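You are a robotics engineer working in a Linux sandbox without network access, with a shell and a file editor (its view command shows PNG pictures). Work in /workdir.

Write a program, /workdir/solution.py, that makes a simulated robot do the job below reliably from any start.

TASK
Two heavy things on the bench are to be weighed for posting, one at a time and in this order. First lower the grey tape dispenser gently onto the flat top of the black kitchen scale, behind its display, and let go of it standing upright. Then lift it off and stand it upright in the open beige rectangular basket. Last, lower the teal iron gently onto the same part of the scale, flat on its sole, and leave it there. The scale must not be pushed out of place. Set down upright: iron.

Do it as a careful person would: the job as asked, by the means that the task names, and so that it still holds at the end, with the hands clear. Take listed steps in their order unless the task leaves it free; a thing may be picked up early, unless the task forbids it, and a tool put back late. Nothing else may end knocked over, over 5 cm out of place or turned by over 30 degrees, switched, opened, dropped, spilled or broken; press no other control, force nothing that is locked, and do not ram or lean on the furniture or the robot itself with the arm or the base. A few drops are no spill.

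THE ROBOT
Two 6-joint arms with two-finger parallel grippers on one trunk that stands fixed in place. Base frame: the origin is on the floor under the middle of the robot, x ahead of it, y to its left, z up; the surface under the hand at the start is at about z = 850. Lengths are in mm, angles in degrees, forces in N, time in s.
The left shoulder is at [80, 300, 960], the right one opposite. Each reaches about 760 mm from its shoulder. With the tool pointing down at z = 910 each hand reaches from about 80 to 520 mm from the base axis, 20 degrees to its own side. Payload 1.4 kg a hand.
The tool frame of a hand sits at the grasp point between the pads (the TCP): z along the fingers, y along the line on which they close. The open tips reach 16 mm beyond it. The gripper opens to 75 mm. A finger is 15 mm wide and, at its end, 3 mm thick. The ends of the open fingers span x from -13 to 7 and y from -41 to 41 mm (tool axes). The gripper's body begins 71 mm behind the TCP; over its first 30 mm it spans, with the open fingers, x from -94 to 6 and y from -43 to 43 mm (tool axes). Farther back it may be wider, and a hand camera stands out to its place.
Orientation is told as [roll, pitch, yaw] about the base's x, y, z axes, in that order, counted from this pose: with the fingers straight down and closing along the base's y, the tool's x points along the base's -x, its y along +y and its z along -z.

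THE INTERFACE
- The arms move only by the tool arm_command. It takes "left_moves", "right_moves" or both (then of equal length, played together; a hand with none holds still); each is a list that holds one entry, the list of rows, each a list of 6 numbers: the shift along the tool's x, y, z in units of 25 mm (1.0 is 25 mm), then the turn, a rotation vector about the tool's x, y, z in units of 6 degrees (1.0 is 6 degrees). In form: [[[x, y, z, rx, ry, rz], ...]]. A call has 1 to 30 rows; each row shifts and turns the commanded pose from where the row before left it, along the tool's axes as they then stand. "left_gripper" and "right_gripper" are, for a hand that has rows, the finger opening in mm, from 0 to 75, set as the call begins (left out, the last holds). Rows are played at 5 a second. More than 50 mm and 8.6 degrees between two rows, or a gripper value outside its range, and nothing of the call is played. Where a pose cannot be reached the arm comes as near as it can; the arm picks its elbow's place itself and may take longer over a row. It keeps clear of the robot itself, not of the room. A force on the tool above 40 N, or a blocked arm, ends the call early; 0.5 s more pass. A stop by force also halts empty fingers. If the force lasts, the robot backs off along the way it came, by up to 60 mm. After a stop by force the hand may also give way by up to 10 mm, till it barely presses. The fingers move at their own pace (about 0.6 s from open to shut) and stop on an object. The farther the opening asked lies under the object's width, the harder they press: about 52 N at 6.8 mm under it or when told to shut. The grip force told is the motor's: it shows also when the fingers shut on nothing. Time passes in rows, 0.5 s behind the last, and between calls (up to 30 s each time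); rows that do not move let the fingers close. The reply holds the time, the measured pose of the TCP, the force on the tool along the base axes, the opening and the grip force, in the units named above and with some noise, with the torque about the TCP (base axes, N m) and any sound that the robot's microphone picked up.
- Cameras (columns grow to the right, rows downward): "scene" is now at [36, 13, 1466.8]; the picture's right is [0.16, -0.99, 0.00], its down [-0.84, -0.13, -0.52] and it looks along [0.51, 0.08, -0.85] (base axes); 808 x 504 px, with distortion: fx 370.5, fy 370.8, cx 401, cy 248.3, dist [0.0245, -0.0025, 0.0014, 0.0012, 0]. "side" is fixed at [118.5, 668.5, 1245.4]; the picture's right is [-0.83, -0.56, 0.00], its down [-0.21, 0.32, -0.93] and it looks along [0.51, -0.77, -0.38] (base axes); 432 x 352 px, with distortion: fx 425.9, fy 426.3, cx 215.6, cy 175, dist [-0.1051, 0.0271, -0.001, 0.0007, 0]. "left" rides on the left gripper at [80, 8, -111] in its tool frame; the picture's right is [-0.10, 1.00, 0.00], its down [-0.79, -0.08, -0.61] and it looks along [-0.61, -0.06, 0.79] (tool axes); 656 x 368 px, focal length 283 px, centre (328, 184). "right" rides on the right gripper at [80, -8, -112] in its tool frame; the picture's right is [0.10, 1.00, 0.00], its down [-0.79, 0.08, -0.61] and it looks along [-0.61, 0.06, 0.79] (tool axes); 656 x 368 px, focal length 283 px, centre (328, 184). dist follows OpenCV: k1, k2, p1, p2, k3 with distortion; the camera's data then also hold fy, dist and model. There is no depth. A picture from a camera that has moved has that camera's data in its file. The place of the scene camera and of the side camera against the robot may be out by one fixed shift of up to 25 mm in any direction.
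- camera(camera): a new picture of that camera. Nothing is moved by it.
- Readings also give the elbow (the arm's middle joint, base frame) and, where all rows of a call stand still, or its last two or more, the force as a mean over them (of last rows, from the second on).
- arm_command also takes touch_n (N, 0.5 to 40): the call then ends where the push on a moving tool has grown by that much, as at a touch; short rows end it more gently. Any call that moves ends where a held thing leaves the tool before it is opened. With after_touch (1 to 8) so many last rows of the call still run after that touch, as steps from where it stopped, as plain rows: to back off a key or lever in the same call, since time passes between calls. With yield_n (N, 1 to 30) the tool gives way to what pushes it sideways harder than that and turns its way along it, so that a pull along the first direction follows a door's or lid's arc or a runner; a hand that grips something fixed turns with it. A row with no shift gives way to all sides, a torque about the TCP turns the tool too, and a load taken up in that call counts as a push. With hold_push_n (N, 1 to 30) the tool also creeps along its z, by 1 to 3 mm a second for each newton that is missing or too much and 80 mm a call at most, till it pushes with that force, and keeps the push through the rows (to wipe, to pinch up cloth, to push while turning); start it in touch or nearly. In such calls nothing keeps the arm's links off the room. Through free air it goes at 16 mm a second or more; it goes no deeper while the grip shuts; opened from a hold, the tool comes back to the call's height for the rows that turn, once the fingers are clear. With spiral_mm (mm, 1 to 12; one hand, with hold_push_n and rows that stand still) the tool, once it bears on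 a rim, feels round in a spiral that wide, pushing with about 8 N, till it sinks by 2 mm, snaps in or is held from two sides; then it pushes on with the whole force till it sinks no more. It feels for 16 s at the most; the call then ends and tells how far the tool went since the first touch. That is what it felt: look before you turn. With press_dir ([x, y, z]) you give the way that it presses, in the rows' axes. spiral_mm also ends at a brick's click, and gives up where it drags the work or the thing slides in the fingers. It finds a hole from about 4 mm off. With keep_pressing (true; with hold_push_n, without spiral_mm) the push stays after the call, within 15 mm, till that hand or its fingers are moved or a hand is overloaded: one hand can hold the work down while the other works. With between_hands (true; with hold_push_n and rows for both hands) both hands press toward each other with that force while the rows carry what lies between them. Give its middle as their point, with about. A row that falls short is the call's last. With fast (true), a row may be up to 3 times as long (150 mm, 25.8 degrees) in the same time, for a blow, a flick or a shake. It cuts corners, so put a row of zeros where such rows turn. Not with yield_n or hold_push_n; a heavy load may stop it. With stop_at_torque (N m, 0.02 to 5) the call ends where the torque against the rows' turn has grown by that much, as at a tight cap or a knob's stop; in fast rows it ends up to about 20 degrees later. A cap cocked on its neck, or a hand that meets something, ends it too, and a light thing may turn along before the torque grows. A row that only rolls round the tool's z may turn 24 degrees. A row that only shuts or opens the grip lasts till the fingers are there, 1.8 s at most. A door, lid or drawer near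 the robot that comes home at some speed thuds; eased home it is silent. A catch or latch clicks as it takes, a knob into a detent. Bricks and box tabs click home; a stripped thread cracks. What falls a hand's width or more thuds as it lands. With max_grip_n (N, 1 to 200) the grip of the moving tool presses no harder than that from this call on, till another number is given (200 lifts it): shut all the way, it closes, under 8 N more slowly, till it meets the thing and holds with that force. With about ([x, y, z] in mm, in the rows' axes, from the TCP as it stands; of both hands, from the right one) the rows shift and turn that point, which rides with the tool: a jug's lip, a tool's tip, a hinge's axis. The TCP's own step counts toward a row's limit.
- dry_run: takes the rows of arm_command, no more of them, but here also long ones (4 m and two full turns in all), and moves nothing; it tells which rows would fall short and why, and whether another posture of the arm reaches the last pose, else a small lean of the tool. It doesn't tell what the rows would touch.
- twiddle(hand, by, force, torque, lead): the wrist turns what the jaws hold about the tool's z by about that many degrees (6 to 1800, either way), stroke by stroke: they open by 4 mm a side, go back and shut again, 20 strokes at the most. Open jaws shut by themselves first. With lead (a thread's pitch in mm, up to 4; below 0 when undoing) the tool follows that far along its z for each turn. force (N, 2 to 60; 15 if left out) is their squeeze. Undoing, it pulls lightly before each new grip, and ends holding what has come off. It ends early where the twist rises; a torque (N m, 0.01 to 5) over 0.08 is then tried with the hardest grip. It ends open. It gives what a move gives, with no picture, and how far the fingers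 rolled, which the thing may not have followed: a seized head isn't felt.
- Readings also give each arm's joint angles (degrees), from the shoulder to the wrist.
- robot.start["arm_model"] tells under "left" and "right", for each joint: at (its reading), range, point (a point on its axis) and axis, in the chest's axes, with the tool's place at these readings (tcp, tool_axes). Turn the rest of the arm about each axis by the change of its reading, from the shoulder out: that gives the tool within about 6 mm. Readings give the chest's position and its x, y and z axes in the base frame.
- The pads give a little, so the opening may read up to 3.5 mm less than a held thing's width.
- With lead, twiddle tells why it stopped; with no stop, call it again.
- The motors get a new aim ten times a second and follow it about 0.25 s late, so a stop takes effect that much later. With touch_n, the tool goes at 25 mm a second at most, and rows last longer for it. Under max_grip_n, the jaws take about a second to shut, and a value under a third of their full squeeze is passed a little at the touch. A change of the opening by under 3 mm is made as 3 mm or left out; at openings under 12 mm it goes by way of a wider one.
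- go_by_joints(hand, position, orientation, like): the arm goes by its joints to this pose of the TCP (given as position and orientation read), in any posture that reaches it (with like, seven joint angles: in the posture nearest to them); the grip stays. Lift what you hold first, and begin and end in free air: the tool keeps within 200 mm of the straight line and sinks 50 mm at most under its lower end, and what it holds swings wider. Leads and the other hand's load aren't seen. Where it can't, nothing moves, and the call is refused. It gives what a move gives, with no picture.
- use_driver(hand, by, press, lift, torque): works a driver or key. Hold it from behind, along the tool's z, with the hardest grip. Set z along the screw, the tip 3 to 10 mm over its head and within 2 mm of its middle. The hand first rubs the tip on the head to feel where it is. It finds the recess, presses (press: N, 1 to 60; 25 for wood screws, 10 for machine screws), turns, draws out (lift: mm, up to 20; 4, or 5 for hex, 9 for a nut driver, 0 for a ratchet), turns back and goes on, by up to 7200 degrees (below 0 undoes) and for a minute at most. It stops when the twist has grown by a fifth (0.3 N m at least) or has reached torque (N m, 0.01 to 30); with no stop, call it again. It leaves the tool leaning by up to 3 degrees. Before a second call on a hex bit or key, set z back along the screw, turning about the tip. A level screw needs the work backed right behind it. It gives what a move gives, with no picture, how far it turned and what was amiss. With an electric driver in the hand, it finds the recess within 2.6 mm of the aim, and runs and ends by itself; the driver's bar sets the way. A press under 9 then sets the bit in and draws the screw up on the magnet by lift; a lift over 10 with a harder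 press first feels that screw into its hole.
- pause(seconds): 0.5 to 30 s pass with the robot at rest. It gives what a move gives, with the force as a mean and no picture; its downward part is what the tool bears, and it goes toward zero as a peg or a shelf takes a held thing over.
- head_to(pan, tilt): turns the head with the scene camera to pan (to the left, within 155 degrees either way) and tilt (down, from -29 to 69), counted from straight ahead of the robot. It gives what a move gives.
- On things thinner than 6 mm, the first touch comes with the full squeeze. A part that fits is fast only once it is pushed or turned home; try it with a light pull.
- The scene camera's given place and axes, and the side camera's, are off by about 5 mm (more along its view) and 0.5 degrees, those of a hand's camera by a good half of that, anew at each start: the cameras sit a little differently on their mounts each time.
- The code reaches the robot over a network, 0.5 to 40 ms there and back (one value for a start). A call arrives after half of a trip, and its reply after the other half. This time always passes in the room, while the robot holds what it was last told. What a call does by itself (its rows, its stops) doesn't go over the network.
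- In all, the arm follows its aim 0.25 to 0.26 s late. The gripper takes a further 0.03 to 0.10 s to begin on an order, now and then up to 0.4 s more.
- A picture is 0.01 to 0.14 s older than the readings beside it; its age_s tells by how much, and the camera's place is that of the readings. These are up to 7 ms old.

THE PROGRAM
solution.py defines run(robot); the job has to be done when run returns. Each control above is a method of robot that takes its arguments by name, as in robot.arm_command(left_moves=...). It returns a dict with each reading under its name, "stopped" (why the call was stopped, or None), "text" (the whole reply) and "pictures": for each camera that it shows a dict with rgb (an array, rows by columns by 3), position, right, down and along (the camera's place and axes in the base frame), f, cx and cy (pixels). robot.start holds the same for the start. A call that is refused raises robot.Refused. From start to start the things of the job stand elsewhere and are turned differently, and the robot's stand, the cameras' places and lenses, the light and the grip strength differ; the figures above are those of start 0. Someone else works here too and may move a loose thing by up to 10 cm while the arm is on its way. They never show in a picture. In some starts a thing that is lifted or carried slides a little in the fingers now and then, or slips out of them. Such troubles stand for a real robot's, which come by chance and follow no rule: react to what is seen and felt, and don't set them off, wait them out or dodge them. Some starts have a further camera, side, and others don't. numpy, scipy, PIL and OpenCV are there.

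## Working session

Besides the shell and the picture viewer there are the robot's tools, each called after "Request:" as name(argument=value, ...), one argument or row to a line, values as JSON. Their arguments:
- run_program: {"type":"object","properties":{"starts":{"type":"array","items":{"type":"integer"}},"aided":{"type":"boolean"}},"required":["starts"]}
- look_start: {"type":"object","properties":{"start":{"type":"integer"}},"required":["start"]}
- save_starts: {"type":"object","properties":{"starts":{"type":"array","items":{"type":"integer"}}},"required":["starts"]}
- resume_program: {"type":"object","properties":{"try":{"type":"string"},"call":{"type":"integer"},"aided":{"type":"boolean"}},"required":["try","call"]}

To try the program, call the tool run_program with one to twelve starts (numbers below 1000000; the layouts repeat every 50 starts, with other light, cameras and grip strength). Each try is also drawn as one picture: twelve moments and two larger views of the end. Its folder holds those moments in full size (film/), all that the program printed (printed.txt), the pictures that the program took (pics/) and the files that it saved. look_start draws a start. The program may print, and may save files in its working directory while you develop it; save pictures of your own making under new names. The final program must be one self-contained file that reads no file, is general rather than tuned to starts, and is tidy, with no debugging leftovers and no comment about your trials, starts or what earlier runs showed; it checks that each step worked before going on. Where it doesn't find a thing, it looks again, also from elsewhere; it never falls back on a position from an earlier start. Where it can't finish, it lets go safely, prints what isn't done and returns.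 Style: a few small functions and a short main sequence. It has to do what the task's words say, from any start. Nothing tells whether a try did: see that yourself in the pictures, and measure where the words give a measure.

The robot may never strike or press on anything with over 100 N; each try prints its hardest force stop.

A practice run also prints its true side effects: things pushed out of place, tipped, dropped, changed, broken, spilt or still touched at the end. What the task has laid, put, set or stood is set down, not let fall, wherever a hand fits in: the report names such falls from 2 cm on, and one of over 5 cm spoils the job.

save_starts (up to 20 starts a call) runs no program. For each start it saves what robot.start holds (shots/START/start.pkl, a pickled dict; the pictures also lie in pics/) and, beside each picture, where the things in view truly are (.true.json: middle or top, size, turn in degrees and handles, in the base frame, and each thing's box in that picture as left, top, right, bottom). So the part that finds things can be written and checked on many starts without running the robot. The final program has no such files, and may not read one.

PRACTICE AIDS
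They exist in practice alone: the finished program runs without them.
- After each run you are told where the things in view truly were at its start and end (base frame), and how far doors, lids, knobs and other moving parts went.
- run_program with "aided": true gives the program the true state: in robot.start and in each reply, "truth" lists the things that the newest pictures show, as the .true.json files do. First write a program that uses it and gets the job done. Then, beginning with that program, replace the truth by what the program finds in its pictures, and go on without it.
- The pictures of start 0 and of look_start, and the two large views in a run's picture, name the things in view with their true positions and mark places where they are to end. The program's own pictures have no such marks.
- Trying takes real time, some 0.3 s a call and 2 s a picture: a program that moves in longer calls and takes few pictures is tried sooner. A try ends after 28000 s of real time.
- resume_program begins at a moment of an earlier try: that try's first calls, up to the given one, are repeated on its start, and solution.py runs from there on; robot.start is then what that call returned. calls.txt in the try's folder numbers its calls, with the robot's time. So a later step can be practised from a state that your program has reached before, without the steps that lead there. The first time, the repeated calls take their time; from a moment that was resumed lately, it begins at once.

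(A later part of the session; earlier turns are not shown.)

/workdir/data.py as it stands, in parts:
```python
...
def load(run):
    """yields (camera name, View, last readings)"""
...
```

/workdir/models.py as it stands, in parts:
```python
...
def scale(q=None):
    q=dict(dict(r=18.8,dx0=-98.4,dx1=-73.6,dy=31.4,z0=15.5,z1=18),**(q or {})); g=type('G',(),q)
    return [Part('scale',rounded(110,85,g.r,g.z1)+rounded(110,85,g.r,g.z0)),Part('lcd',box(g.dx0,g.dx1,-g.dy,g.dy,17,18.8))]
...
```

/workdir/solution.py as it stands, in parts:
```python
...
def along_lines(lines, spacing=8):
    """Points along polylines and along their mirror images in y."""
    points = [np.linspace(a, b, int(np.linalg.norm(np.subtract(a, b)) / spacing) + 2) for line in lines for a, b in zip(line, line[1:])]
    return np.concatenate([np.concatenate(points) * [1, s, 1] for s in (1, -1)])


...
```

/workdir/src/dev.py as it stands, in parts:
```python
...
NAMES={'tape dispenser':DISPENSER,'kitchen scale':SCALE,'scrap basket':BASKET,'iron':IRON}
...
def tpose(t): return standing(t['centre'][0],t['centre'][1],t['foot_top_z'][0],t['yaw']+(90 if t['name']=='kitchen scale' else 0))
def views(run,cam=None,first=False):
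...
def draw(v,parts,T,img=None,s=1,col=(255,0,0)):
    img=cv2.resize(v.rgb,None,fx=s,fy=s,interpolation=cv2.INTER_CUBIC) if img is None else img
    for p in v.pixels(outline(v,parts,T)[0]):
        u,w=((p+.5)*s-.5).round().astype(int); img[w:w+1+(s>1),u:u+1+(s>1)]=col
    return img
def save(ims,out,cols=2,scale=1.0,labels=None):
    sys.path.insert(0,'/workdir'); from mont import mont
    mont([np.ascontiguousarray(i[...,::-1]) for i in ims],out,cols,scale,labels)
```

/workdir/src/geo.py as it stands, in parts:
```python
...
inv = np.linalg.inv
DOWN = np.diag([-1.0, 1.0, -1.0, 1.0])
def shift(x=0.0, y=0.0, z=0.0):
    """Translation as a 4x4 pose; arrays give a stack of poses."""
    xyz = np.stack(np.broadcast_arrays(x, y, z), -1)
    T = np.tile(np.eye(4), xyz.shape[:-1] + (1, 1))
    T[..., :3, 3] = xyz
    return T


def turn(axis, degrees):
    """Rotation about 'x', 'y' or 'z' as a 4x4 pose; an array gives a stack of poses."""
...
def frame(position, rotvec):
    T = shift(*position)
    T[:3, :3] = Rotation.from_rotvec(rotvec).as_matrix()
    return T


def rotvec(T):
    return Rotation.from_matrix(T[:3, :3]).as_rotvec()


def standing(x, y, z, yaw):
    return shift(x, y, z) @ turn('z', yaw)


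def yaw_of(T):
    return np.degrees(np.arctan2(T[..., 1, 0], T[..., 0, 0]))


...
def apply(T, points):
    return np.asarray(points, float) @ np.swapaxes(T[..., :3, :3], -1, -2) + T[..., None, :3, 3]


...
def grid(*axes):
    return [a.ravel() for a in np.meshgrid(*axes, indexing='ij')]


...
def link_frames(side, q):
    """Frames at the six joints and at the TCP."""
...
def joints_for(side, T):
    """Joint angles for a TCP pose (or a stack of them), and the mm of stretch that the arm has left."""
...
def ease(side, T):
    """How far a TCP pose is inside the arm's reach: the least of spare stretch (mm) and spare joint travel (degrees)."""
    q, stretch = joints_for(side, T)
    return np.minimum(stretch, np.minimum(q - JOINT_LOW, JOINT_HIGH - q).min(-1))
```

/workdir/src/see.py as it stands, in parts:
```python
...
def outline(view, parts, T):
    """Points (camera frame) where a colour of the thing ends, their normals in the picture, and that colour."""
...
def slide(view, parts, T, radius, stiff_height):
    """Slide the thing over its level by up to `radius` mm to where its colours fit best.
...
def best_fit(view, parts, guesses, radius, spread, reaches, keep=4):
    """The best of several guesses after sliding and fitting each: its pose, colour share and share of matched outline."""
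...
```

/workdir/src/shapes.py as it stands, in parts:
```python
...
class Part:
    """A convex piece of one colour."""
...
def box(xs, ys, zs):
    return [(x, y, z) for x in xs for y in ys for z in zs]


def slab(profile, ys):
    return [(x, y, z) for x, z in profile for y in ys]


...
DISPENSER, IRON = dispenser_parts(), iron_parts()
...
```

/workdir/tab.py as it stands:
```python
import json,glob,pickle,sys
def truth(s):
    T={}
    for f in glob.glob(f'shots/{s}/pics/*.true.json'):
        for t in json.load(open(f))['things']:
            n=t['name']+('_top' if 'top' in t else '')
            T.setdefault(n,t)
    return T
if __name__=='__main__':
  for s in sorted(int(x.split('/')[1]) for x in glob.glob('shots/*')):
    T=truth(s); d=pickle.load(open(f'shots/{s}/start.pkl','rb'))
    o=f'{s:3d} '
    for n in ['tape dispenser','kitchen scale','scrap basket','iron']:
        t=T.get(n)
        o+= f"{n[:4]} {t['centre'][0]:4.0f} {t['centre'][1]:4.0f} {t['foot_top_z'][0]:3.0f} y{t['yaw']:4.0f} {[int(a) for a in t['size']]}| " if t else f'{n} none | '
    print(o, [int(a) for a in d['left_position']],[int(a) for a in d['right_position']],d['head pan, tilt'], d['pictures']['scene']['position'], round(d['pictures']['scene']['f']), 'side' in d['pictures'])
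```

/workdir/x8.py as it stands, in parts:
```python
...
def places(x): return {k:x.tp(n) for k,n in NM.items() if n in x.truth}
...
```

Request:
run_program(
  starts=[3],
  aided=true,
)

```text
start 3: the program ran to its end; ended at 143 s after 86 calls; force stops 0; side effects: none; picture: runs/015_start3/film.png
truly, at the start (base frame, mm): tape dispenser middle [352.0, 125.0, 886.0], turned -96.0 degrees; kitchen scale pan top [478.0, -50.0, 868.0], turned -90.0 degrees; scrap basket top [687.0, 166.0, 856.0], turned -13.0 degrees; iron middle [462.0, -304.0, 926.0], turned -140.0 degrees; felt square middle [442.0, 388.0, 851.0], its own corners [[350.0, 498.0, 851.0], [331.0, 302.0, 851.0], [528.0, 282.0, 852.0], [548.0, 478.0, 851.0]], 100% lying open; iron heat dial middle [450.0, -314.0, 929.0], turned to 0.0 degrees (shut 0.0, open 270.0); kitchen scale tare button middle [374.0, -105.0, 869.0], slid to -0.0 (shut 0.0, open 2.0); kitchen scale middle [460.0, -50.0, 859.0], turned -90.0 degrees; scrap basket middle [687.0, 166.0, 885.0], turned -13.0 degrees; tailors chalk drawer middle [536.0, -3.0, 688.0], slid to 0.0 (shut 0.0, open 382.0); linen square middle [715.0, 386.0, 851.0], its own corners [[606.0, 483.0, 852.0], [615.0, 288.0, 851.0], [812.0, 296.0, 853.0], [803.0, 490.0, 853.0]], 100% lying open; drum carder crank middle [546.0, 670.0, 996.0], turned to 0.0 degrees (shut 0.0, open 360.0)
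truly, at the end (base frame, mm): tape dispenser middle [352.0, 125.0, 886.0], turned -96.0 degrees; kitchen scale pan top [478.0, -50.0, 868.0], turned -90.0 degrees; scrap basket top [687.0, 166.0, 856.0], turned -13.0 degrees; iron middle [514.0, -306.0, 926.0], turned -137.0 degrees; foil board middle [170.0, -700.0, 852.0], turned -180.0 degrees; felt square middle [442.0, 388.0, 851.0], its own corners [[350.0, 498.0, 851.0], [331.0, 302.0, 851.0], [528.0, 282.0, 852.0], [548.0, 478.0, 851.0]], 100% lying open; drum carder crank middle [546.0, 670.0, 996.0], turned to 0.0 degrees (shut 0.0, open 360.0); embossing mill crank middle [50.0, -783.0, 1001.0], turned to 0.0 degrees (shut 0.0, open 1080.0); iron heat dial middle [503.0, -316.0, 929.0], turned to 0.0 degrees (shut 0.0, open 270.0); foil board middle [-70.0, -700.0, 852.0], turned -180.0 degrees; embossing mill bed middle [150.0, -900.0, 885.0], slid to 0.0 (shut 0.0, open 200.0); drum carder drum middle [650.0, 670.0, 960.0], turned to 0.0 degrees (shut 0.0, open 360.0)
truly, parts that move: iron heat dial turns from 0 (shut) to 270 (open) degrees: 0 at the start, 0 to 0 on the way, 0 at the end; kitchen scale tare button slides from 0 (shut) to 2 (open) mm: -0 at the start, -0 to -0 on the way, -0 at the end; tailors chalk drawer slides from 0 (shut) to 382 (open) mm: 0 at the start, 0 to 0 on the way, 0 at the end; drum carder crank turns from 0 (shut) to 360 (open) degrees: 0 at the start, 0 to 0 on the way, 0 at the end; drum carder drum turns from 0 (shut) to 360 (open) degrees: 0 at the start, 0 to 0 on the way, 0 at the end; embossing mill crank turns from 0 (shut) to 1080 (open) degrees: 0 at the start, 0 to 0 on the way, 0 at the end; embossing mill bed slides from 0 (shut) to 200 (open) mm: 0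 at the start, 0 to 0 on the way, 0 at the end
```

```bash
cd /workdir; cat runs/015_start3/out.txt | cut -c1-200
```

```text
away     1.0 err [-0.7 -0.6 -2. ] w 75.1 0.2 | [462, -304, 926] -140 0 850  
up       3.1 err [ 0.7 -0.5 -5.3] w 75.1 0.1 | [462, -304, 926] -140 0 850  
away     4.1 err [ 1.6 -0.3 -3.2] w 75.1 0.1 | [462, -304, 926] -140 0 850  
up       6.2 err [-0.8  0.4 -5.5] w 75.1 0.1 | [462, -304, 926] -140 0 850  
goto     8.3 err [ 0.4 -0.7 -0.5] w 75.1 0.0 | [462, -304, 926] -140 0 850  
goto    10.8 err [-0.8  0.1 -0.6] w 75.1 0.0 | [514, -306, 926] -137 0 850  
```

Request:
run_program(
  starts=[55,16,62,68],
  aided=true,
)

```text
start 55: the program ran to its end; ended at 145 s after 86 calls; force stops 0; side effects: none; picture: runs/016_start55/film.png
truly, at the start (base frame, mm): tape dispenser middle [360.0, 115.0, 886.0], turned 84.0 degrees; kitchen scale pan top [478.0, -100.0, 868.0], turned -90.0 degrees; scrap basket top [675.0, 92.0, 856.0], turned -88.0 degrees; iron middle [593.0, -438.0, 926.0], turned -14.0 degrees; felt square middle [442.0, 338.0, 851.0], its own corners [[350.0, 448.0, 851.0], [331.0, 252.0, 851.0], [528.0, 232.0, 852.0], [548.0, 428.0, 851.0]], 100% lying open; kitchen scale tare button middle [374.0, -155.0, 869.0], slid to -0.0 (shut 0.0, open 2.0); kitchen scale middle [460.0, -100.0, 859.0], turned -90.0 degrees; iron heat dial middle [608.0, -442.0, 929.0], turned to 0.0 degrees (shut 0.0, open 270.0); linen square middle [715.0, 336.0, 851.0], its own corners [[606.0, 433.0, 852.0], [615.0, 238.0, 851.0], [812.0, 246.0, 853.0], [803.0, 440.0, 853.0]], 100% lying open; tailors chalk drawer middle [536.0, -53.0, 688.0], slid to 0.0 (shut 0.0, open 382.0); scrap basket middle [675.0,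 92.0, 885.0], turned -88.0 degrees; drum carder crank middle [546.0, 620.0, 996.0], turned to 0.0 degrees (shut 0.0, open 360.0); drum carder drum middle [650.0, 620.0, 960.0], turned to 0.0 degrees (shut 0.0, open 360.0)
truly, at the end (base frame, mm): tape dispenser middle [360.0, 115.0, 886.0], turned 84.0 degrees; kitchen scale pan top [478.0, -100.0, 868.0], turned -90.0 degrees; scrap basket top [675.0, 92.0, 856.0], turned -88.0 degrees; iron middle [593.0, -438.0, 926.0], turned -14.0 degrees; drum carder crank middle [546.0, 620.0, 996.0], turned to 0.0 degrees (shut 0.0, open 360.0); foil board middle [170.0, -750.0, 852.0], turned -180.0 degrees; felt square middle [442.0, 338.0, 851.0], its own corners [[350.0, 448.0, 851.0], [331.0, 252.0, 851.0], [528.0, 232.0, 852.0], [548.0, 428.0, 851.0]], 100% lying open; embossing mill crank middle [50.0, -833.0, 1001.0], turned to 0.0 degrees (shut 0.0, open 1080.0); iron heat dial middle [608.0, -442.0, 929.0], turned to 0.0 degrees (shut 0.0, open 270.0); kitchen scale tare button middle [374.0, -155.0, 869.0], slid to -0.0 (shut 0.0, open 2.0); drum carder drum middle [650.0, 620.0, 960.0], turned to 0.0 degrees (shut 0.0, open 360.0)
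truly, parts that move: kitchen scale tare button slides from 0 (shut) to 2 (open) mm: -0 at the start, -0 to -0 on the way, -0 at the end; iron heat dial turns from 0 (shut) to 270 (open) degrees: 0 at the start, 0 to 0 on the way, 0 at the end; tailors chalk drawer slides from 0 (shut) to 382 (open) mm: 0 at the start, 0 to 0 on the way, 0 at the end; drum carder crank turns from 0 (shut) to 360 (open) degrees: 0 at the start, 0 to 0 on the way, 0 at the end; drum carder drum turns from 0 (shut) to 360 (open) degrees: 0 at the start, 0 to 0 on the way, 0 at the end; embossing mill crank turns from 0 (shut) to 1080 (open) degrees: 0 at the start, 0 to 0 on the way, 0 at the end

start 16: the program ran to its end; ended at 124 s after 74 calls; force stops 0; side effects: none; picture: runs/016_start16/film.png
truly, at the start (base frame, mm): tape dispenser middle [437.0, 134.0, 886.0], turned -150.0 degrees; kitchen scale pan top [528.0, -100.0, 868.0], turned -90.0 degrees; scrap basket top [810.0, 94.0, 856.0], turned -141.0 degrees; iron middle [634.0, -438.0, 926.0], turned 37.0 degrees; felt square middle [492.0, 338.0, 851.0], its own corners [[400.0, 448.0, 851.0], [381.0, 252.0, 851.0], [578.0, 232.0, 852.0], [598.0, 428.0, 851.0]], 100% lying open; kitchen scale tare button middle [424.0, -155.0, 869.0], slid to -0.0 (shut 0.0, open 2.0); kitchen scale middle [510.0, -100.0, 859.0], turned -90.0 degrees; iron heat dial middle [646.0, -429.0, 929.0], turned to 0.0 degrees (shut 0.0, open 270.0); tailors chalk drawer middle [586.0, -53.0, 688.0], slid to 0.0 (shut 0.0, open 382.0); linen square middle [765.0, 336.0, 851.0], its own corners [[656.0, 433.0, 852.0], [665.0, 238.0, 851.0], [862.0, 246.0, 853.0], [853.0, 440.0, 853.0]], 100% lying open; drum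 carder crank middle [596.0, 620.0, 996.0], turned to 0.0 degrees (shut 0.0, open 360.0); drum carder drum middle [700.0, 620.0, 960.0], turned to 0.0 degrees (shut 0.0, open 360.0)
truly, at the end (base frame, mm): tape dispenser middle [437.0, 134.0, 886.0], turned -150.0 degrees; kitchen scale pan top [528.0, -100.0, 868.0], turned -90.0 degrees; scrap basket top [810.0, 94.0, 856.0], turned -141.0 degrees; iron middle [634.0, -438.0, 926.0], turned 37.0 degrees; foil board middle [220.0, -750.0, 852.0], turned -180.0 degrees; embossing mill crank middle [100.0, -833.0, 1001.0], turned to 0.0 degrees (shut 0.0, open 1080.0); drum carder crank middle [596.0, 620.0, 996.0], turned to 0.0 degrees (shut 0.0, open 360.0); felt square middle [492.0, 338.0, 851.0], its own corners [[400.0, 448.0, 851.0], [381.0, 252.0, 851.0], [578.0, 232.0, 852.0], [598.0, 428.0, 851.0]], 100% lying open; iron heat dial middle [646.0, -429.0, 929.0], turned to 0.0 degrees (shut 0.0, open 270.0)
truly, parts that move: kitchen scale tare button slides from 0 (shut) to 2 (open) mm: -0 at the start, -0 to -0 on the way, -0 at the end; iron heat dial turns from 0 (shut) to 270 (open) degrees: 0 at the start, 0 to 0 on the way, 0 at the end; tailors chalk drawer slides from 0 (shut) to 382 (open) mm: 0 at the start, 0 to 0 on the way, 0 at the end; drum carder crank turns from 0 (shut) to 360 (open) degrees: 0 at the start, 0 to 0 on the way, 0 at the end; drum carder drum turns from 0 (shut) to 360 (open) degrees: 0 at the start, 0 to 0 on the way, 0 at the end; embossing mill crank turns from 0 (shut) to 1080 (open) degrees: 0 at the start, 0 to 0 on the way, 0 at the end

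start 62: the program ran to its end; ended at 137 s after 82 calls; force stops 0; side effects: none; picture: runs/016_start62/film.png
truly, at the start (base frame, mm): tape dispenser middle [446.0, 57.0, 886.0], turned -32.0 degrees; kitchen scale pan top [478.0, -150.0, 868.0], turned -90.0 degrees; scrap basket top [712.0, -31.0, 856.0], turned -62.0 degrees; iron middle [613.0, -395.0, 926.0], turned 92.0 degrees; felt square middle [442.0, 288.0, 851.0], its own corners [[350.0, 398.0, 851.0], [331.0, 202.0, 851.0], [528.0, 182.0, 852.0], [548.0, 378.0, 851.0]], 100% lying open; kitchen scale tare button middle [374.0, -205.0, 869.0], slid to -0.0 (shut 0.0, open 2.0); kitchen scale middle [460.0, -150.0, 859.0], turned -90.0 degrees; iron heat dial middle [612.0, -380.0, 929.0], turned to 0.0 degrees (shut 0.0, open 270.0); tailors chalk drawer middle [536.0, -103.0, 688.0], slid to 0.0 (shut 0.0, open 382.0); linen square middle [715.0, 286.0, 851.0], its own corners [[606.0, 383.0, 852.0], [615.0, 188.0, 851.0], [812.0, 196.0, 853.0], [803.0, 390.0, 853.0]], 100% lying open; drum carder crank middle [546.0, 570.0, 996.0], turned to 0.0 degrees (shut 0.0, open 360.0); drum carder drum middle [650.0, 570.0, 960.0], turned to 0.0 degrees (shut 0.0, open 360.0); scrap basket middle [712.0, -31.0, 885.0], turned -62.0 degrees; big beads drawer middle [536.0, -103.0, 510.0], slid to 0.0 (shut 0.0, open 382.0)
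truly, at the end (base frame, mm): tape dispenser middle [446.0, 57.0, 886.0], turned -32.0 degrees; kitchen scale pan top [478.0, -150.0, 868.0], turned -90.0 degrees; scrap basket top [712.0, -31.0, 856.0], turned -62.0 degrees; iron middle [613.0, -395.0, 926.0], turned 92.0 degrees; drum carder crank middle [546.0, 570.0, 996.0], turned to 0.0 degrees (shut 0.0, open 360.0); foil board middle [170.0, -800.0, 852.0], turned -180.0 degrees; felt square middle [442.0, 288.0, 851.0], its own corners [[350.0, 398.0, 851.0], [331.0, 202.0, 851.0], [528.0, 182.0, 852.0], [548.0, 378.0, 851.0]], 100% lying open; kitchen scale tare button middle [374.0, -205.0, 869.0], slid to -0.0 (shut 0.0, open 2.0); wool feed board middle [470.0, 770.0, 862.0], turned -90.0 degrees; iron heat dial middle [612.0, -380.0, 929.0], turned to 0.0 degrees (shut 0.0, open 270.0); drum carder drum middle [650.0, 570.0, 960.0], turned to 0.0 degrees (shut 0.0, open 360.0)
truly, parts that move: kitchen scale tare button slides from 0 (shut) to 2 (open) mm: -0 at the start, -0 to -0 on the way, -0 at the end; iron heat dial turns from 0 (shut) to 270 (open) degrees: 0 at the start, 0 to 0 on the way, 0 at the end; tailors chalk drawer slides from 0 (shut) to 382 (open) mm: 0 at the start, 0 to 0 on the way, 0 at the end; drum carder crank turns from 0 (shut) to 360 (open) degrees: 0 at the start, 0 to 0 on the way, 0 at the end; drum carder drum turns from 0 (shut) to 360 (open) degrees: 0 at the start, 0 to 0 on the way, 0 at the end; big beads drawer slides from 0 (shut) to 382 (open) mm: 0 at the start, 0 to 0 on the way, 0 at the end; embossing mill crank turns from 0 (shut) to 1080 (open) degrees: 0 at the start, 0 to 0 on the way, 0 at the end

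start 68: the program ran to its end; ended at 141 s after 84 calls; force stops 0; side effects: none; picture: runs/016_start68/film.png
truly, at the start (base frame, mm): tape dispenser middle [399.0, 72.0, 886.0], turned -134.0 degrees; kitchen scale pan top [478.0, -100.0, 868.0], turned -90.0 degrees; scrap basket top [743.0, 53.0, 856.0], turned -53.0 degrees; iron middle [489.0, -292.0, 926.0], turned -178.0 degrees; felt square middle [442.0, 338.0, 851.0], its own corners [[350.0, 448.0, 851.0], [331.0, 252.0, 851.0], [528.0, 232.0, 852.0], [548.0, 428.0, 851.0]], 100% lying open; iron heat dial middle [474.0, -293.0, 929.0], turned to 0.0 degrees (shut 0.0, open 270.0); kitchen scale tare button middle [374.0, -155.0, 869.0], slid to -0.0 (shut 0.0, open 2.0); kitchen scale middle [460.0, -100.0, 859.0], turned -90.0 degrees; linen square middle [715.0, 336.0, 851.0], its own corners [[606.0, 433.0, 852.0], [615.0, 238.0, 851.0], [812.0, 246.0, 853.0], [803.0, 440.0, 853.0]], 100% lying open; drum carder crank middle [546.0, 620.0, 996.0], turned to 0.0 degrees (shut 0.0, open 360.0); foil board middle [170.0, -750.0, 852.0], turned -180.0 degrees; drum carder drum middle [650.0, 620.0, 960.0], turned to 0.0 degrees (shut 0.0, open 360.0); scrap basket middle [743.0, 53.0, 885.0], turned -53.0 degrees; tailors chalk drawer middle [536.0, -53.0, 688.0], slid to 0.0 (shut 0.0, open 382.0)
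truly, at the end (base frame, mm): tape dispenser middle [399.0, 72.0, 886.0], turned -134.0 degrees; kitchen scale pan top [478.0, -100.0, 868.0], turned -90.0 degrees; scrap basket top [743.0, 53.0, 856.0], turned -53.0 degrees; iron middle [489.0, -292.0, 926.0], turned -178.0 degrees; drum carder crank middle [546.0, 620.0, 996.0], turned to 0.0 degrees (shut 0.0, open 360.0); foil board middle [170.0, -750.0, 852.0], turned -180.0 degrees; iron heat dial middle [474.0, -293.0, 929.0], turned to 0.0 degrees (shut 0.0, open 270.0); felt square middle [442.0, 338.0, 851.0], its own corners [[350.0, 448.0, 851.0], [331.0, 252.0, 851.0], [528.0, 232.0, 852.0], [548.0, 428.0, 851.0]], 100% lying open; wool feed board middle [470.0, 820.0, 862.0], turned -90.0 degrees; drum carder drum middle [650.0, 620.0, 960.0], turned to 0.0 degrees (shut 0.0, open 360.0); kitchen scale tare button middle [374.0, -155.0, 869.0], slid to -0.0 (shut 0.0, open 2.0)
truly, parts that move: iron heat dial turns from 0 (shut) to 270 (open) degrees: 0 at the start, 0 to 0 on the way, 0 at the end; kitchen scale tare button slides from 0 (shut) to 2 (open) mm: -0 at the start, -0 to -0 on the way, -0 at the end; drum carder crank turns from 0 (shut) to 360 (open) degrees: 0 at the start, 0 to 0 on the way, 0 at the end; drum carder drum turns from 0 (shut) to 360 (open) degrees: 0 at the start, 0 to 0 on the way, 0 at the end; tailors chalk drawer slides from 0 (shut) to 382 (open) mm: 0 at the start, 0 to 0 on the way, 0 at the end; embossing mill crank turns from 0 (shut) to 1080 (open) degrees: 0 at the start, 0 to 0 on the way, 0 at the end
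```

```bash
cd /workdir; cat > a2.py <<'E'
import sys; sys.path.insert(0,'src')
from dev import *
NM={'dispenser':'tape dispenser','scale':'kitchen scale','basket':'scrap basket','iron':'iron'}
for run in sorted(glob.glob(sys.argv[1])):
    log=pickle.load(open(run+'/log.pkl','rb')); out=[]; ims=[]; labs=[]
    for v in views(run,['left','right']):
        w=log[v.k].get('want')
        if not w: continue
        n=NM[w[0]]; T=tpose(v.truth[n]); parts=NAMES[n]
        F,share,m=best_fit(v,parts,[T@turn('z',a) for a in (0,-6,6)],40,(12,12,12,4,4,4),(14,10,8,6,4,3,2,1.5,1.5),3)
        npts=len(outline(v,parts,F)[0])
        out.append(dict(h=v.name,w=w,T=T,F=F,share=share,m=m,n=npts,tool=v.tool,cam=v.pose,q=v.read[v.name+'_joint angles'],k=v.k))
        ims.append(draw(v,parts,F,s=1)); labs.append(f'{v.k} {w[1]} {w[2]} {w[3]} m{m:.2f}')
    pickle.dump(out,open(run+'/fits.pkl','wb')); save(ims,run+'/fits.png',6,.45,labs)
    print(run,len(out),np.round([o['m'] for o in out],2).tolist())
E
python3 a2.py 'runs/01[56]*'; tail -qn2 runs/016*/out.txt | cut -c1-150
```

```text
runs/015_start3 35 [0.46, 0.42, 0.67, 0.44, 0.44, 0.51, 0.29, 0.72, 0.63, 0.68, 0.66, 0.68, 0.68, 0.62, 0.03, 0.67, 0.68, 0.59, 0.77, 0.23, 0.54, 0.67, 0.24, 0.73, 0.6, 0.56, 0.61, 0.45, 0.74, 0.72, 0.29, 0.64, 0.15, 0.14, 0.57]
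runs/016_start16 29 [0.55, 0.51, 0.56, 0.57, 0.36, 0.49, 0.57, 0.76, 0.7, 0.51, 0.49, 0.71, 0.26, 0.26, 0.72, 0.09, 0.36, 0.31, 0.37, 0.56, 0.59, 0.28, 0.51, 0.77, 0.78, 0.55, 0.11, 0.41, 0.01]
runs/016_start55 35 [0.66, 0.68, 0.51, 0.49, 0.42, 0.56, 0.51, 0.71, 0.7, 0.5, 0.57, 0.7, 0.31, 0.31, 0.6, 0.18, 0.65, 0.69, 0.78, 0.75, 0.61, 0.11, 0.2, 0.33, 0.4, 0.07, 0.04, 0.28, 0.2, 0.66, 0.25, 0.39, 0.5, 0.53, 0.54]
runs/016_start62 33 [0.44, 0.38, 0.18, 0.37, 0.66, 0.47, 0.4, 0.38, 0.44, 0.66, 0.63, 0.67, 0.4, 0.68, 0.48, 0.16, 0.4, 0.56, 0.59, 0.18, 0.16, 0.09, 0.63, 0.48, 0.7, 0.46, 0.67, 0.0, 0.34, 0.7, 0.56, 0.37, 0.44]
runs/016_start68 34 [0.69, 0.55, 0.53, 0.71, 0.4, 0.38, 0.62, 0.0, 0.12, 0.34, 0.68, 0.53, 0.24, 0.73, 0.27, 0.68, 0.66, 0.25, 0.66, 0.69, 0.75, 0.56, 0.38, 0.59, 0.6, 0.58, 0.52, 0.61, 0.77, 0.72, 0.74, 0.62, 0.42, 0.45]
goto     8.6 err [ 0.6 -0.9 -0.1] w 75.0 0.1 | [634, -438, 926] 37 0 850  
goto    10.8 err [ 0.5  0.6 -1.2] w 75.0 0.0 | [634, -438, 926] 37 0 850  
goto     8.5 err [ 0.4 -1.  -1.6] w 75.0 0.1 | [593, -438, 926] -14 0 850  
goto    10.7 err [-0.9  0.1 -0.5] w 75.0 0.0 | [593, -438, 926] -14 0 850  
goto     8.4 err [ 0.4 -0.5 -1.9] w 75.0 0.0 | [613, -395, 926] 92 0 850  
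goto    10.5 err [ 1.   0.9 -1.4] w 75.0 0.1 | [613, -395, 926] 92 0 850  
goto     8.3 err [ 0.1 -0.8 -0.8] w 74.9 0.1 | [489, -292, 926] -178 0 850  
goto    10.2 err [ 0.6  0.9 -1. ] w 74.9 0.1 | [489, -292, 926] -178 0 850  
```

```bash
cd /workdir; cat > a3.py <<'E'
import sys; sys.path.insert(0,'src')
from dev import *
from scipy.optimize import least_squares
def cam_of(o,dq,mount,flex):
    q=joints_for(o['h'],o['tool'])[0]; M=inv(o['tool'])@o['cam']
    fr=link_frames(o['h'],q); 
    # gravity torque, rough masses
    pts=[(1,(0,0,130),.9),(2,(0,0,130),.8),(4,(0,0,70),.9)]
    tau=np.zeros(6); axes=np.array([F[:3,i] for F,i in zip(fr,(2,1,1,1,0,2))])*[[1],[1],[1],[1],[-1],[1]]
    for k,c,m in pts:
        p=apply(fr[k],[c])[0]
        for j in range(k+1): tau[j]+=axes[j]@np.cross((p-fr[j][:3,3])/1000,[0,0,-9.8*m])
    return link_frames(o['h'],q+dq+tau*np.array([0,flex[0],flex[0],flex[1],flex[1],0]))[-1]@frame(mount[:3],np.radians(mount[3:]))@M
def res(o,p):
    F=cam_of(o,p[:6],p[6:12],p[12:14])@inv(o['cam'])@o['F']; return np.r_[F[:3,3]-o['T'][:3,3],np.degrees(rotvec(F@inv(o['T'])))]
for run in sorted(glob.glob(sys.argv[1])):
    A=pickle.load(open(run+'/fits.pkl','rb'))
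    for h in('left','right'):
        O=[o for o in A if o['h']==h and o['m']>.42]
        if len(O)<5: continue
        r0=np.array([res(o,np.zeros(14)) for o in O])
        pr=np.r_[[3]*6,[3]*3,[.3]*3,float(sys.argv[2]),float(sys.argv[2])]
        s=least_squares(lambda p:np.r_[np.concatenate([res(o,p)/[1.5,1.5,1.5,.6,.6,.6] for o in O]),p/pr],np.zeros(14),loss='soft_l1')
        r=np.array([res(o,s.x) for o in O])
        print(run[5:],h[0],len(O),'raw',np.median(abs(r0),0),'| dq',s.x[:6],'mount',s.x[6:12],'fl',np.round(s.x[12:],2).tolist(),'| res',np.median(abs(r),0),'max',np.abs(r).max(0))
E
python3 a3.py 'runs/01[56]*' 0.001;echo; python3 a3.py 'runs/01[56]*' 1
```

```text
015_start3 l 17 raw [9.  5.8 7.9 1.3 1.1 0.7] | dq [ 0.2  0.2  0.1  1.  -0.9  0.8] mount [ 4.8  2.  -2.2 -0.1 -0.5 -0. ] fl [-0.0, 0.0] | res [1.3 1.4 0.8 0.4 0.7 0.9] max [8.  5.4 3.1 2.8 1.9 2.5]
015_start3 r 10 raw [6.6 3.7 2.  1.9 1.9 2.4] | dq [-0.9 -0.9 -0.3  1.1  0.8  2.1] mount [ 8.4 -2.2 -0.9  0.3 -0.7  0. ] fl [0.0, -0.0] | res [2.5 0.9 1.7 0.4 1.4 0.8] max [7.2 2.3 5.7 1.8 2.7 2.1]
016_start16 l 12 raw [2.2 2.7 3.5 1.5 0.5 2. ] | dq [-0.1 -0.5  0.3 -0.5  0.9 -2.4] mount [ 3.6 -0.5 -1.9  0.  -0.2 -0. ] fl [0.0, -0.0] | res [1.5 0.9 1.4 0.3 0.3 0.4] max [6.  4.4 3.2 1.7 1.8 3.6]
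016_start16 r 6 raw [ 9.5  9.5 12.6  1.1  2.6  2.4] | dq [ 0.5 -1.3  0.2 -1.3 -0.6  2. ] mount [ 0.3  4.6  2.1  0.6  0.  -0. ] fl [0.0, -0.0] | res [5.7 3.7 1.  0.4 0.8 1.9] max [ 8.9 13.1  3.9  1.6  1.7  3.4]
016_start55 l 17 raw [5.5 2.3 3.4 0.7 1.2 1.3] | dq [ 0.2 -0.4 -0.  -0.4 -1.3  1.8] mount [ 8.1 -2.6 -4.4 -0.3 -0.1  0. ] fl [0.0, 0.0] | res [0.9 1.2 1.  0.5 0.3 0.6] max [4.  4.9 5.7 1.2 1.3 2.7]
016_start62 l 11 raw [5.  4.3 7.2 0.6 1.  1.9] | dq [ 0.2 -0.1 -0.2 -0.1  0.  -0.6] mount [-4.4 -0.6  1.8 -0.4 -0.4 -0. ] fl [-0.0, -0.0] | res [2.3 0.8 2.2 0.9 0.8 2.1] max [55.3 29.4 40.2  4.6  2.5  9.9]
016_start62 r 8 raw [15.3  9.1  6.9  0.5  1.6  1.3] | dq [ 0.9 -1.1  0.1  2.2 -0.8  0.9] mount [ 6.  -4.8  6.6 -0.3  0.1  0. ] fl [-0.0, -0.0] | res [1.1 1.6 0.5 0.6 0.5 1.1] max [48.4  8.7 39.1  2.5  4.5  7. ]
016_start68 l 12 raw [ 4.4 11.4 11.3  0.7  2.8  0.8] | dq [-0.6 -0.8 -0.9 -0.4 -0.6  0.9] mount [ 2.2 -3.9  2.7 -1.  -0.1  0. ] fl [0.0, -0.0] | res [2.6 2.7 1.9 0.5 0.5 1.1] max [8.2 9.6 5.8 3.  2.6 5.6]
016_start68 r 12 raw [5.8 1.2 2.6 1.1 1.5 1.5] | dq [-0.3 -0.8 -0.   0.3  1.2 -2.5] mount [ 6.5  2.9 -1.9  0.7 -0.2 -0. ] fl [0.0, -0.0] | res [2.  0.6 1.6 0.7 1.  0.5] max [10.   1.4  2.7  1.4  2.7  2.6]

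015_start3 l 17 raw [9.  5.8 7.9 1.3 1.1 0.7] | dq [ 0.1  0.7 -0.1  1.1 -0.8  0.7] mount [ 4.7  2.1 -1.6 -0.  -0.7 -0. ] fl [-0.06, 0.44] | res [1.1 1.  0.8 0.4 0.7 1. ] max [8.4 5.3 3.1 2.8 1.8 2.6]
015_start3 r 10 raw [6.6 3.7 2.  1.9 1.9 2.4] | dq [-0.8 -3.4  0.3 -0.2  0.7  2.2] mount [ 6.8 -1.9  0.2  0.2 -0.5  0. ] fl [0.29, 0.68] | res [3.1 0.8 1.2 0.5 1.  0.7] max [9.4 2.5 5.2 1.9 2.8 2.2]
016_start16 l 12 raw [2.2 2.7 3.5 1.5 0.5 2. ] | dq [-0.2 -1.5  0.6 -0.8  1.  -2.4] mount [ 3.6 -0.2 -2.1  0.  -0.  -0. ] fl [0.1, -0.34] | res [1.4 1.1 1.5 0.4 0.3 0.3] max [5.7 3.9 1.9 1.6 1.9 3.7]
016_start16 r 6 raw [ 9.5  9.5 12.6  1.1  2.6  2.4] | dq [ 0.5 -1.3  0.4 -1.  -0.5  1.9] mount [ 0.8  5.2  1.3  0.6  0.1 -0. ] fl [0.0, -0.53] | res [4.5 3.9 1.4 0.4 0.9 1.9] max [ 9.  12.6  3.9  1.7  1.8  3.4]
016_start55 l 17 raw [5.5 2.3 3.4 0.7 1.2 1.3] | dq [ 0.2 -1.6  0.1 -0.7 -1.3  1.8] mount [ 7.9 -2.2 -3.3 -0.2  0.1  0. ] fl [0.11, -0.13] | res [0.8 1.2 0.5 0.5 0.3 0.6] max [4.6 4.7 5.7 1.  1.4 2.7]
016_start62 l 11 raw [5.  4.3 7.2 0.6 1.  1.9] | dq [ 0.1  0.8 -0.1  0.1  0.  -0.6] mount [-4.2 -0.5  0.7 -0.4 -0.4 -0. ] fl [-0.09, -0.23] | res [2.7 0.8 1.5 0.6 0.7 2.1] max [55.  29.6 39.6  4.5  2.5  9.9]
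016_start62 r 8 raw [15.3  9.1  6.9  0.5  1.6  1.3] | dq [ 0.9 -1.   0.1  2.3 -0.9  0.9] mount [ 6.3 -4.7  6.3 -0.3  0.1  0. ] fl [-0.01, -0.24] | res [1.1 1.7 0.5 0.6 0.5 1.1] max [48.1  8.8 39.   2.5  4.5  6.9]
016_start68 l 12 raw [ 4.4 11.4 11.3  0.7  2.8  0.8] | dq [-0.7 -0.7 -0.7 -0.4 -0.6  0.7] mount [ 2.9 -2.6 -0.3 -1.1  0.1  0. ] fl [0.03, -1.29] | res [2.5 2.9 1.7 0.6 0.3 1.1] max [7.6 9.2 6.1 3.2 2.8 5.6]
016_start68 r 12 raw [5.8 1.2 2.6 1.1 1.5 1.5] | dq [-0.2 -1.4 -0.1  0.1  1.1 -2.5] mount [ 6.5  3.  -2.6  0.7 -0.1 -0. ] fl [0.13, -0.34] | res [1.5 0.6 1.  0.7 1.1 0.5] max [10.3  1.3  3.9  1.3  2.5  2.7]
```

View /workdir/runs/016_start62/fits.png

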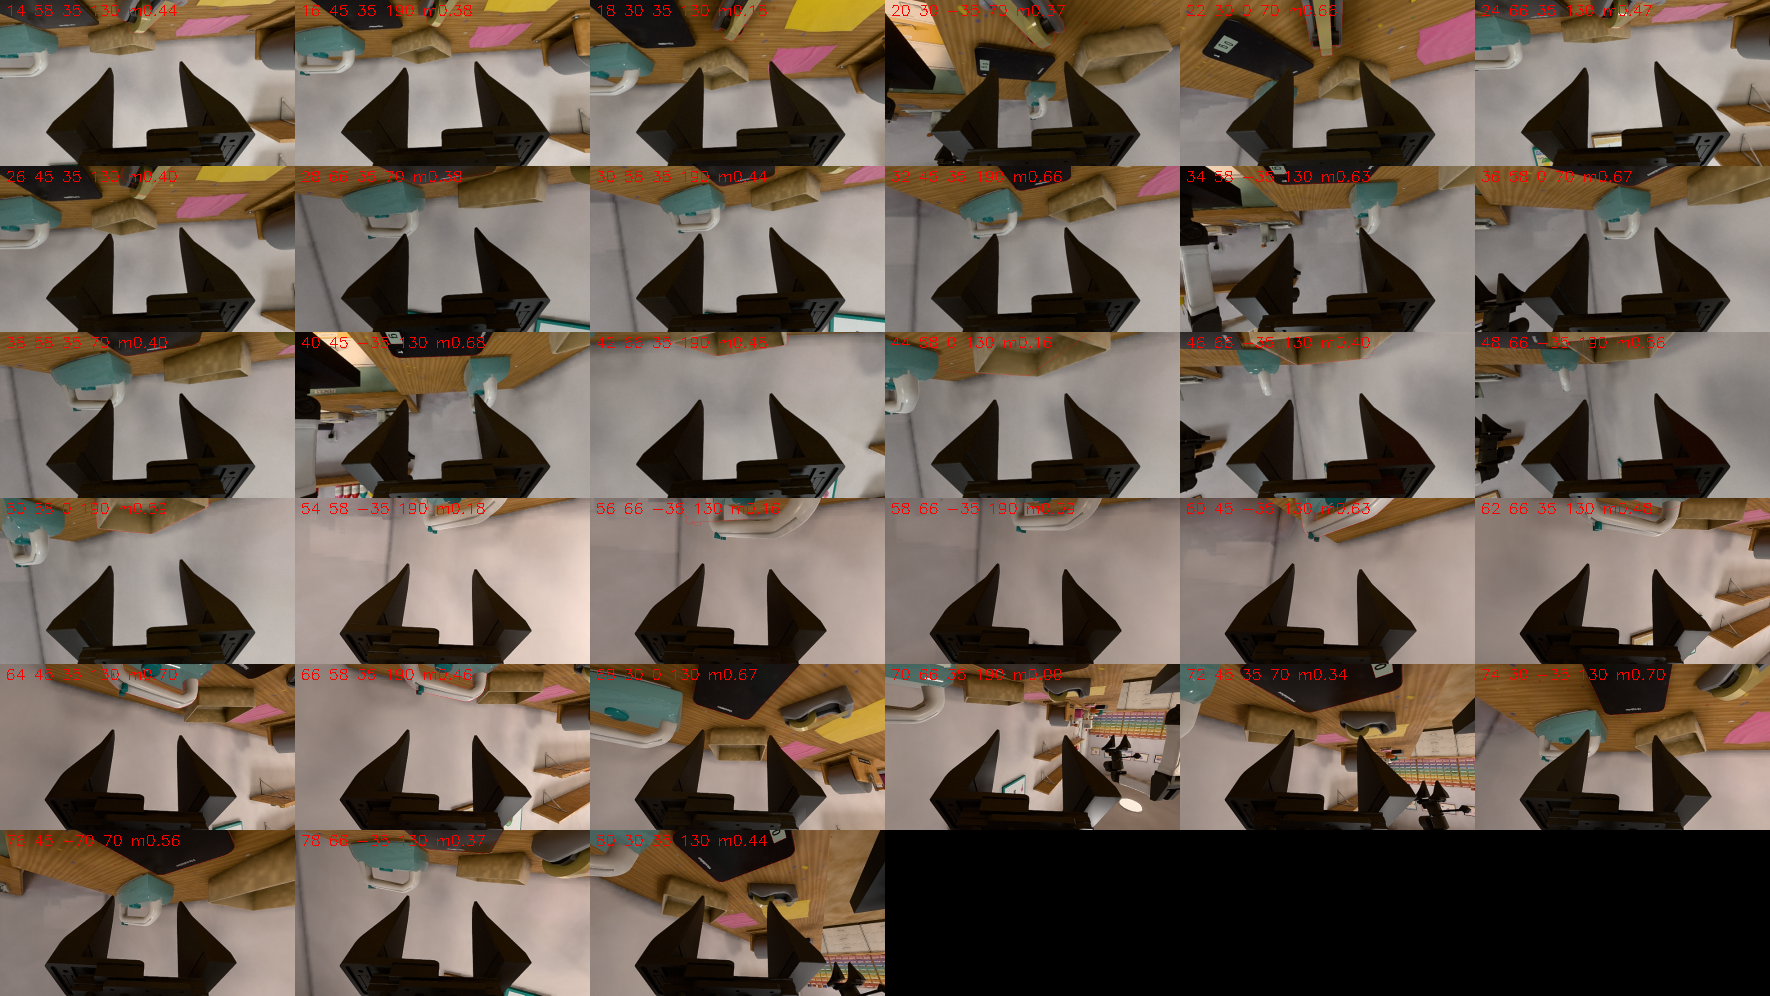

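```bash
cd /workdir; cat > src/room.py <<'E'
from shapes import *
# ---------------------------------------------------------------- clearances

BENCH, PAN, PAN_MIDDLE, FLOOR, RIM = 850.0, 18.0, 18.0, 6.0, 70.0
BASKET_INSIDE = np.array([94.0, 79.0])


def along_lines(lines, spacing):
    """Points along polylines and along their mirror images in y."""
    points = np.concatenate([np.linspace(a, b, int(np.linalg.norm(np.subtract(a, b)) / spacing) + 2)
                             for line in lines for a, b in zip(line, line[1:])])
    return np.vstack([points, points * [1, -1, 1]])


OPEN_FINGERS = along_lines([[(7, 37, -71), (7, 37, 16), (7, 41, 16), (7, 60, -60)], [(-11, 39, 12), (-50, 60, -71)]], 7)
GRIPPER_BODY = along_lines([[(7, 0, -71), (7, 45, -71), (-94, 45, -71), (-94, 0, -71)], [(-94, 45, -71), (-80, 45, -170), (7, 45, -140)],
                            [(7, 25, -100), (97, 29, -98), (111, 29, -116), (78, 29, -142)], [(97, 0, -98), (111, 0, -116)]], 22)
FOOTPRINTS = {'dispenser': along_lines([[(-75, 0, 0), (-75, 29, 0), (75, 29, 0), (75, 0, 0)]], 7),
              'iron': along_lines([[(-143, 0, 0), (-70, 30, 0), (40, 52, 0), (142, 58, 0), (142, 0, 0)]], 7)}
SOLIDS = {'dispenser': [Part('', box((-75, 75), (-29, 29), (0, 72)))],
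          'scale': [Part('', box((-110, 110), (-85, 85), (-20, PAN)))],
          'display': [Part('', box((-110, -73), (-66, 33), (0, 40)))],
          'basket': [Part('', box((s * 94, s * 100), (-85, 85), (-20, RIM))) for s in (1, -1)]
          + [Part('', box((-100, 100), (s * 79, s * 85), (-20, RIM))) for s in (1, -1)],
          'iron': [IRON[0], Part('', box((-5, 35), (-20, 20), (74, 82))), Part('', box((-46, -33), (-14, 14), (138, 149))),
                   Part('', box((-55, 103), (-16, 16), (113, 145))),
                   Part('', slab([(-96, 50), (-64, 50), (-40, 113), (-40, 145), (-72, 126)], (-16, 16))),
                   Part('', slab([(111, 50), (143, 50), (136, 116), (95, 145), (87, 113)], (-16, 16)))]}


def clearance(points, places):
    """The least distance (mm) of each set of points from the things at `places`."""
    least = np.full(points.shape[:-2], 100.0)
    for name, T in places.items():
        local = apply(inv(T), points)
        for part in SOLIDS[name]:
            near = ((local > part.points.min(0) - 50) & (local < part.points.max(0) + 50)).all(-1)
            distance = np.full(near.shape, 100.0)
            distance[near] = (local[near] @ part.planes[:, :3].T + part.planes[:, 3]).max(1)
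            least = np.minimum(least, distance.min(-1))
    return least


def without(places, *names):
    return {name: T for name, T in places.items() if name not in names}


def peril(spare, scale):
    """About 1 at a limit, falling toward 0 with room to spare."""
    return np.exp(np.minimum(-spare / scale, 5))


def hand_risk(side, T, places, support=None):
    """Risk of an open hand at each of the poses T, from the end of the arm's reach and from things near it."""
    risk = np.array(peril(ease(side, T) + 2, 3))
    near = risk < 3
    body, fingers = apply(T[near], GRIPPER_BODY), apply(T[near], OPEN_FINGERS)
    risk[near] += (peril(np.minimum(clearance(body, places), body[..., 2].min(-1) - BENCH), 4)
                   + peril(clearance(fingers, without(places, support)) + 2, 4))
    return risk
E
cat > src/plan.py <<'E'
from room import *
# ---------------------------------------------------------------- planning


def dispenser_grips():
    """Tool poses in the dispenser's frame, and their risks: the shallower a grip, the less it forgives a slide."""
    cutter_side = [(2, 22, tilt, .02) for tilt in range(-30, 41, 10)] + [(8, 25, 47, .03), (16, 31, 53, .07), (26, 38, 58, .16)]
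    roll_side = ([(10, 23, tilt, .02) for tilt in range(-30, 41, 10)]
                 + [(16, 27, 47, .03), (22, 32, 53, .07), (30, 38, 57, .14), (34, 43, 60, .26), (36, 63, 66, .5)])
    x, z, tilt, risk, flip = np.array([(*g, 0) for g in cutter_side] + [(*g, 180) for g in roll_side]).T
    return shift(x, 0, z) @ turn('z', flip) @ turn('y', -tilt) @ DOWN, risk


def iron_grips():
    """Tool poses round the handle, right over the iron's weight and a little past the handle's axis."""
    roll, pitch, flip = grid(np.arange(-49, 50, 7), np.arange(-48, 49, 8), [0, 180])
    G = shift(13, 0, 129) @ turn('x', roll) @ turn('y', pitch) @ turn('z', flip) @ DOWN @ shift(z=6)
    itself = hand_risk('right', G, {}) * 0
    own = np.minimum(clearance(apply(G, GRIPPER_BODY), {'iron': np.eye(4)}), clearance(apply(G, OPEN_FINGERS), {'iron': np.eye(4)}))
    return G, peril(own, 4) + .1 * (roll / 45) ** 2 + .05 * (pitch / 45) ** 2


GRIPS = {'dispenser': dispenser_grips(), 'iron': iron_grips()}


def scale_spots(name, places):
    """Poses on the middle of the pan, clear of the display and of the other things."""
    spots = places['scale'] @ standing(PAN_MIDDLE, 0, PAN, np.arange(0, 360, 5))
    others = dict(without(places, name, 'scale'), display=places['scale'])
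    return spots, peril(clearance(apply(spots @ shift(z=12), FOOTPRINTS[name]), others), 4)


def basket_spots(name, places):
    """Poses on the basket's floor, clear of its walls."""
    x, y, yaw = grid(np.arange(-16, 17, 4), np.arange(-42, 43, 6), np.arange(0, 360, 6))
    spots = standing(x, y, FLOOR, yaw)
    spare = (BASKET_INSIDE - np.abs(apply(spots, FOOTPRINTS[name])[..., :2])).min((1, 2))
    return places['basket'] @ spots[spare > 2], peril(spare[spare > 2] + 1, 4)


def bench_spots(name, places):
    """Poses near the present one, turned any way, no nearer to the bench's edge than it or the scale."""
    T = places[name]
    x, y, yaw = grid([0, 35, 70], [-30, 0, 30], np.arange(0, 360, 10))
    spots = standing(T[0, 3] + x, T[1, 3] + y, BENCH, yaw)
    feet = apply(spots @ shift(z=9), FOOTPRINTS[name])
    edge = min(apply(T, FOOTPRINTS[name])[:, 0].min(), places['scale'][0, 3] - 150)
    return spots, peril(clearance(feet, without(places, name)), 8) + peril(feet[..., 0].min(1) - edge + 12, 4) + np.hypot(x, y) / 5000


def lifted(side, T, height, leans=(0,)):
    """The tool poses T raised by `height`, with the fingers lifted by the first of `leans` that the arm can reach."""
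    best = shift(z=height) @ T
    for lean in leans[1:]:
        short = ease(side, best) < 5
        best = np.where(short[..., None, None], shift(z=height + .7 * lean) @ T @ turn('y', -lean), best)
    return best


def spot_risks(side, name, grips, spots, places, support):
    """Risk of each grip (rows) at each spot (columns), also just above it."""
    T = spots @ grips[:, None]
    above = lifted(side, T, RIM - FLOOR + 14, (0, 4, 8)) if support == 'basket' else lifted(side, T, 15 if support else 33)
    return hand_risk(side, T, without(places, name), support) + peril(ease(side, above) + 2, 3)


def best_route(side, name, places, stops):
    """Total risk, and the grip and the spot for the first leg, of the safest way through `stops` with a new grip at each."""
    grips, grip_risk = GRIPS[name]
    onward = 0
    for support, spots, spot_risk in reversed(stops):
        risks = spot_risks(side, name, grips, spots, places, support)
        arrive = risks + spot_risk + onward + grip_risk[:, None]
        onward = (risks + arrive.min(1, keepdims=True)).min(0)
    total = arrive + spot_risks(side, name, grips, places[name][None], places, support_of(name, places))
    g, s = np.unravel_index(total.argmin(), total.shape)
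    return total[g, s], grips[g], spots[s]


def support_of(name, places):
    return 'scale' if (np.abs((inv(places['scale']) @ places[name])[:2, 3]) < (110, 85)).all() else None
E
cat > p2.py <<'E'
import sys,time; sys.path.insert(0,'src')
from plan import *
from tab import truth
np.set_printoptions(precision=1,suppress=True,linewidth=200)
EXTRA={16:(810,94,-141),2:None}
def layout(s):
    t=truth(s); P={}
    for k,n in {'dispenser':'tape dispenser','scale':'kitchen scale','basket':'scrap basket','iron':'iron'}.items():
        if n in t: c=t[n]['centre']; P[k]=standing(c[0],c[1],850,t[n]['yaw']+90*(k=='scale'))
    if s==16: P['basket']=standing(810,94,850,-141)
    if s==2:
        import pickle
        for r in pickle.load(open('runs/005_start2/log.pkl','rb')):
            for x in r.get('truth',[]):
                if x['name']=='scrap basket' and 'centre' in x: P['basket']=standing(*x['centre'][:2],850,x['yaw'])
    return P
def gs(G): return f"({G[0,3]:.0f},{G[2,3]:.0f},{np.degrees(np.arcsin(-G[2,0])):.0f}{'C' if G[0,0]<0 else 'R'})"
if __name__=='__main__':
  for s in range(20):
    P=layout(s); t0=time.time(); h='left'; n='dispenser'
    st=[('scale',*scale_spots(n,P)),('basket',*basket_spots(n,P))]
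    a=best_route(h,n,P,st); b=best_route(h,n,P,[(None,*bench_spots(n,P))]+st)
    o=f"{s:2d} D{np.hypot(*(P['basket'][:2,3]-[60,300])):4.0f} direct {a[0]:5.2f} turn {b[0]:5.2f} "
    if b[0]+.1<a[0]: P[n]=b[2]; o+='T'+gs(b[1]); a=best_route(h,n,P,st)
    o+=' S'+gs(a[1]); P[n]=a[2]; c=best_route(h,n,P,st[1:]); T=c[2]@c[1]
    loc=inv(P['basket'])@c[2]
    o+=f" B{gs(c[1])} {c[0]:.2f} wall {(BASKET_INSIDE-np.abs(apply(loc,FOOTPRINTS[n])[:,:2])).min():.0f} fing {clearance(apply(T,OPEN_FINGERS),without(P,n)):.0f} body {min(clearance(apply(T,GRIPPER_BODY),without(P,n)),apply(T,GRIPPER_BODY)[:,2].min()-850):.0f} ease {ease(h,T):.0f}"
    P[n]=c[2]; i=best_route('right','iron',P,[('scale',*scale_spots('iron',P))])
    print(o,f"| iron {i[0]:.2f} yaw {yaw_of(i[2]):.0f} {time.time()-t0:.1f}s")
E
python3 p2.py
```

```text
Traceback (most recent call last):
  File "/workdir/p2.py", line 22, in <module>
    a=best_route(h,n,P,st); b=best_route(h,n,P,[(None,*bench_spots(n,P))]+st)
  File "/workdir/src/plan.py", line 73, in best_route
    arrive = risks + spot_risk + onward + grip_risk[:, None]
             ~~~~~~~~~~~~~~~~~~^~~~~~~~
ValueError: operands could not be broadcast together with shapes (24,72) (1576,) 
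```

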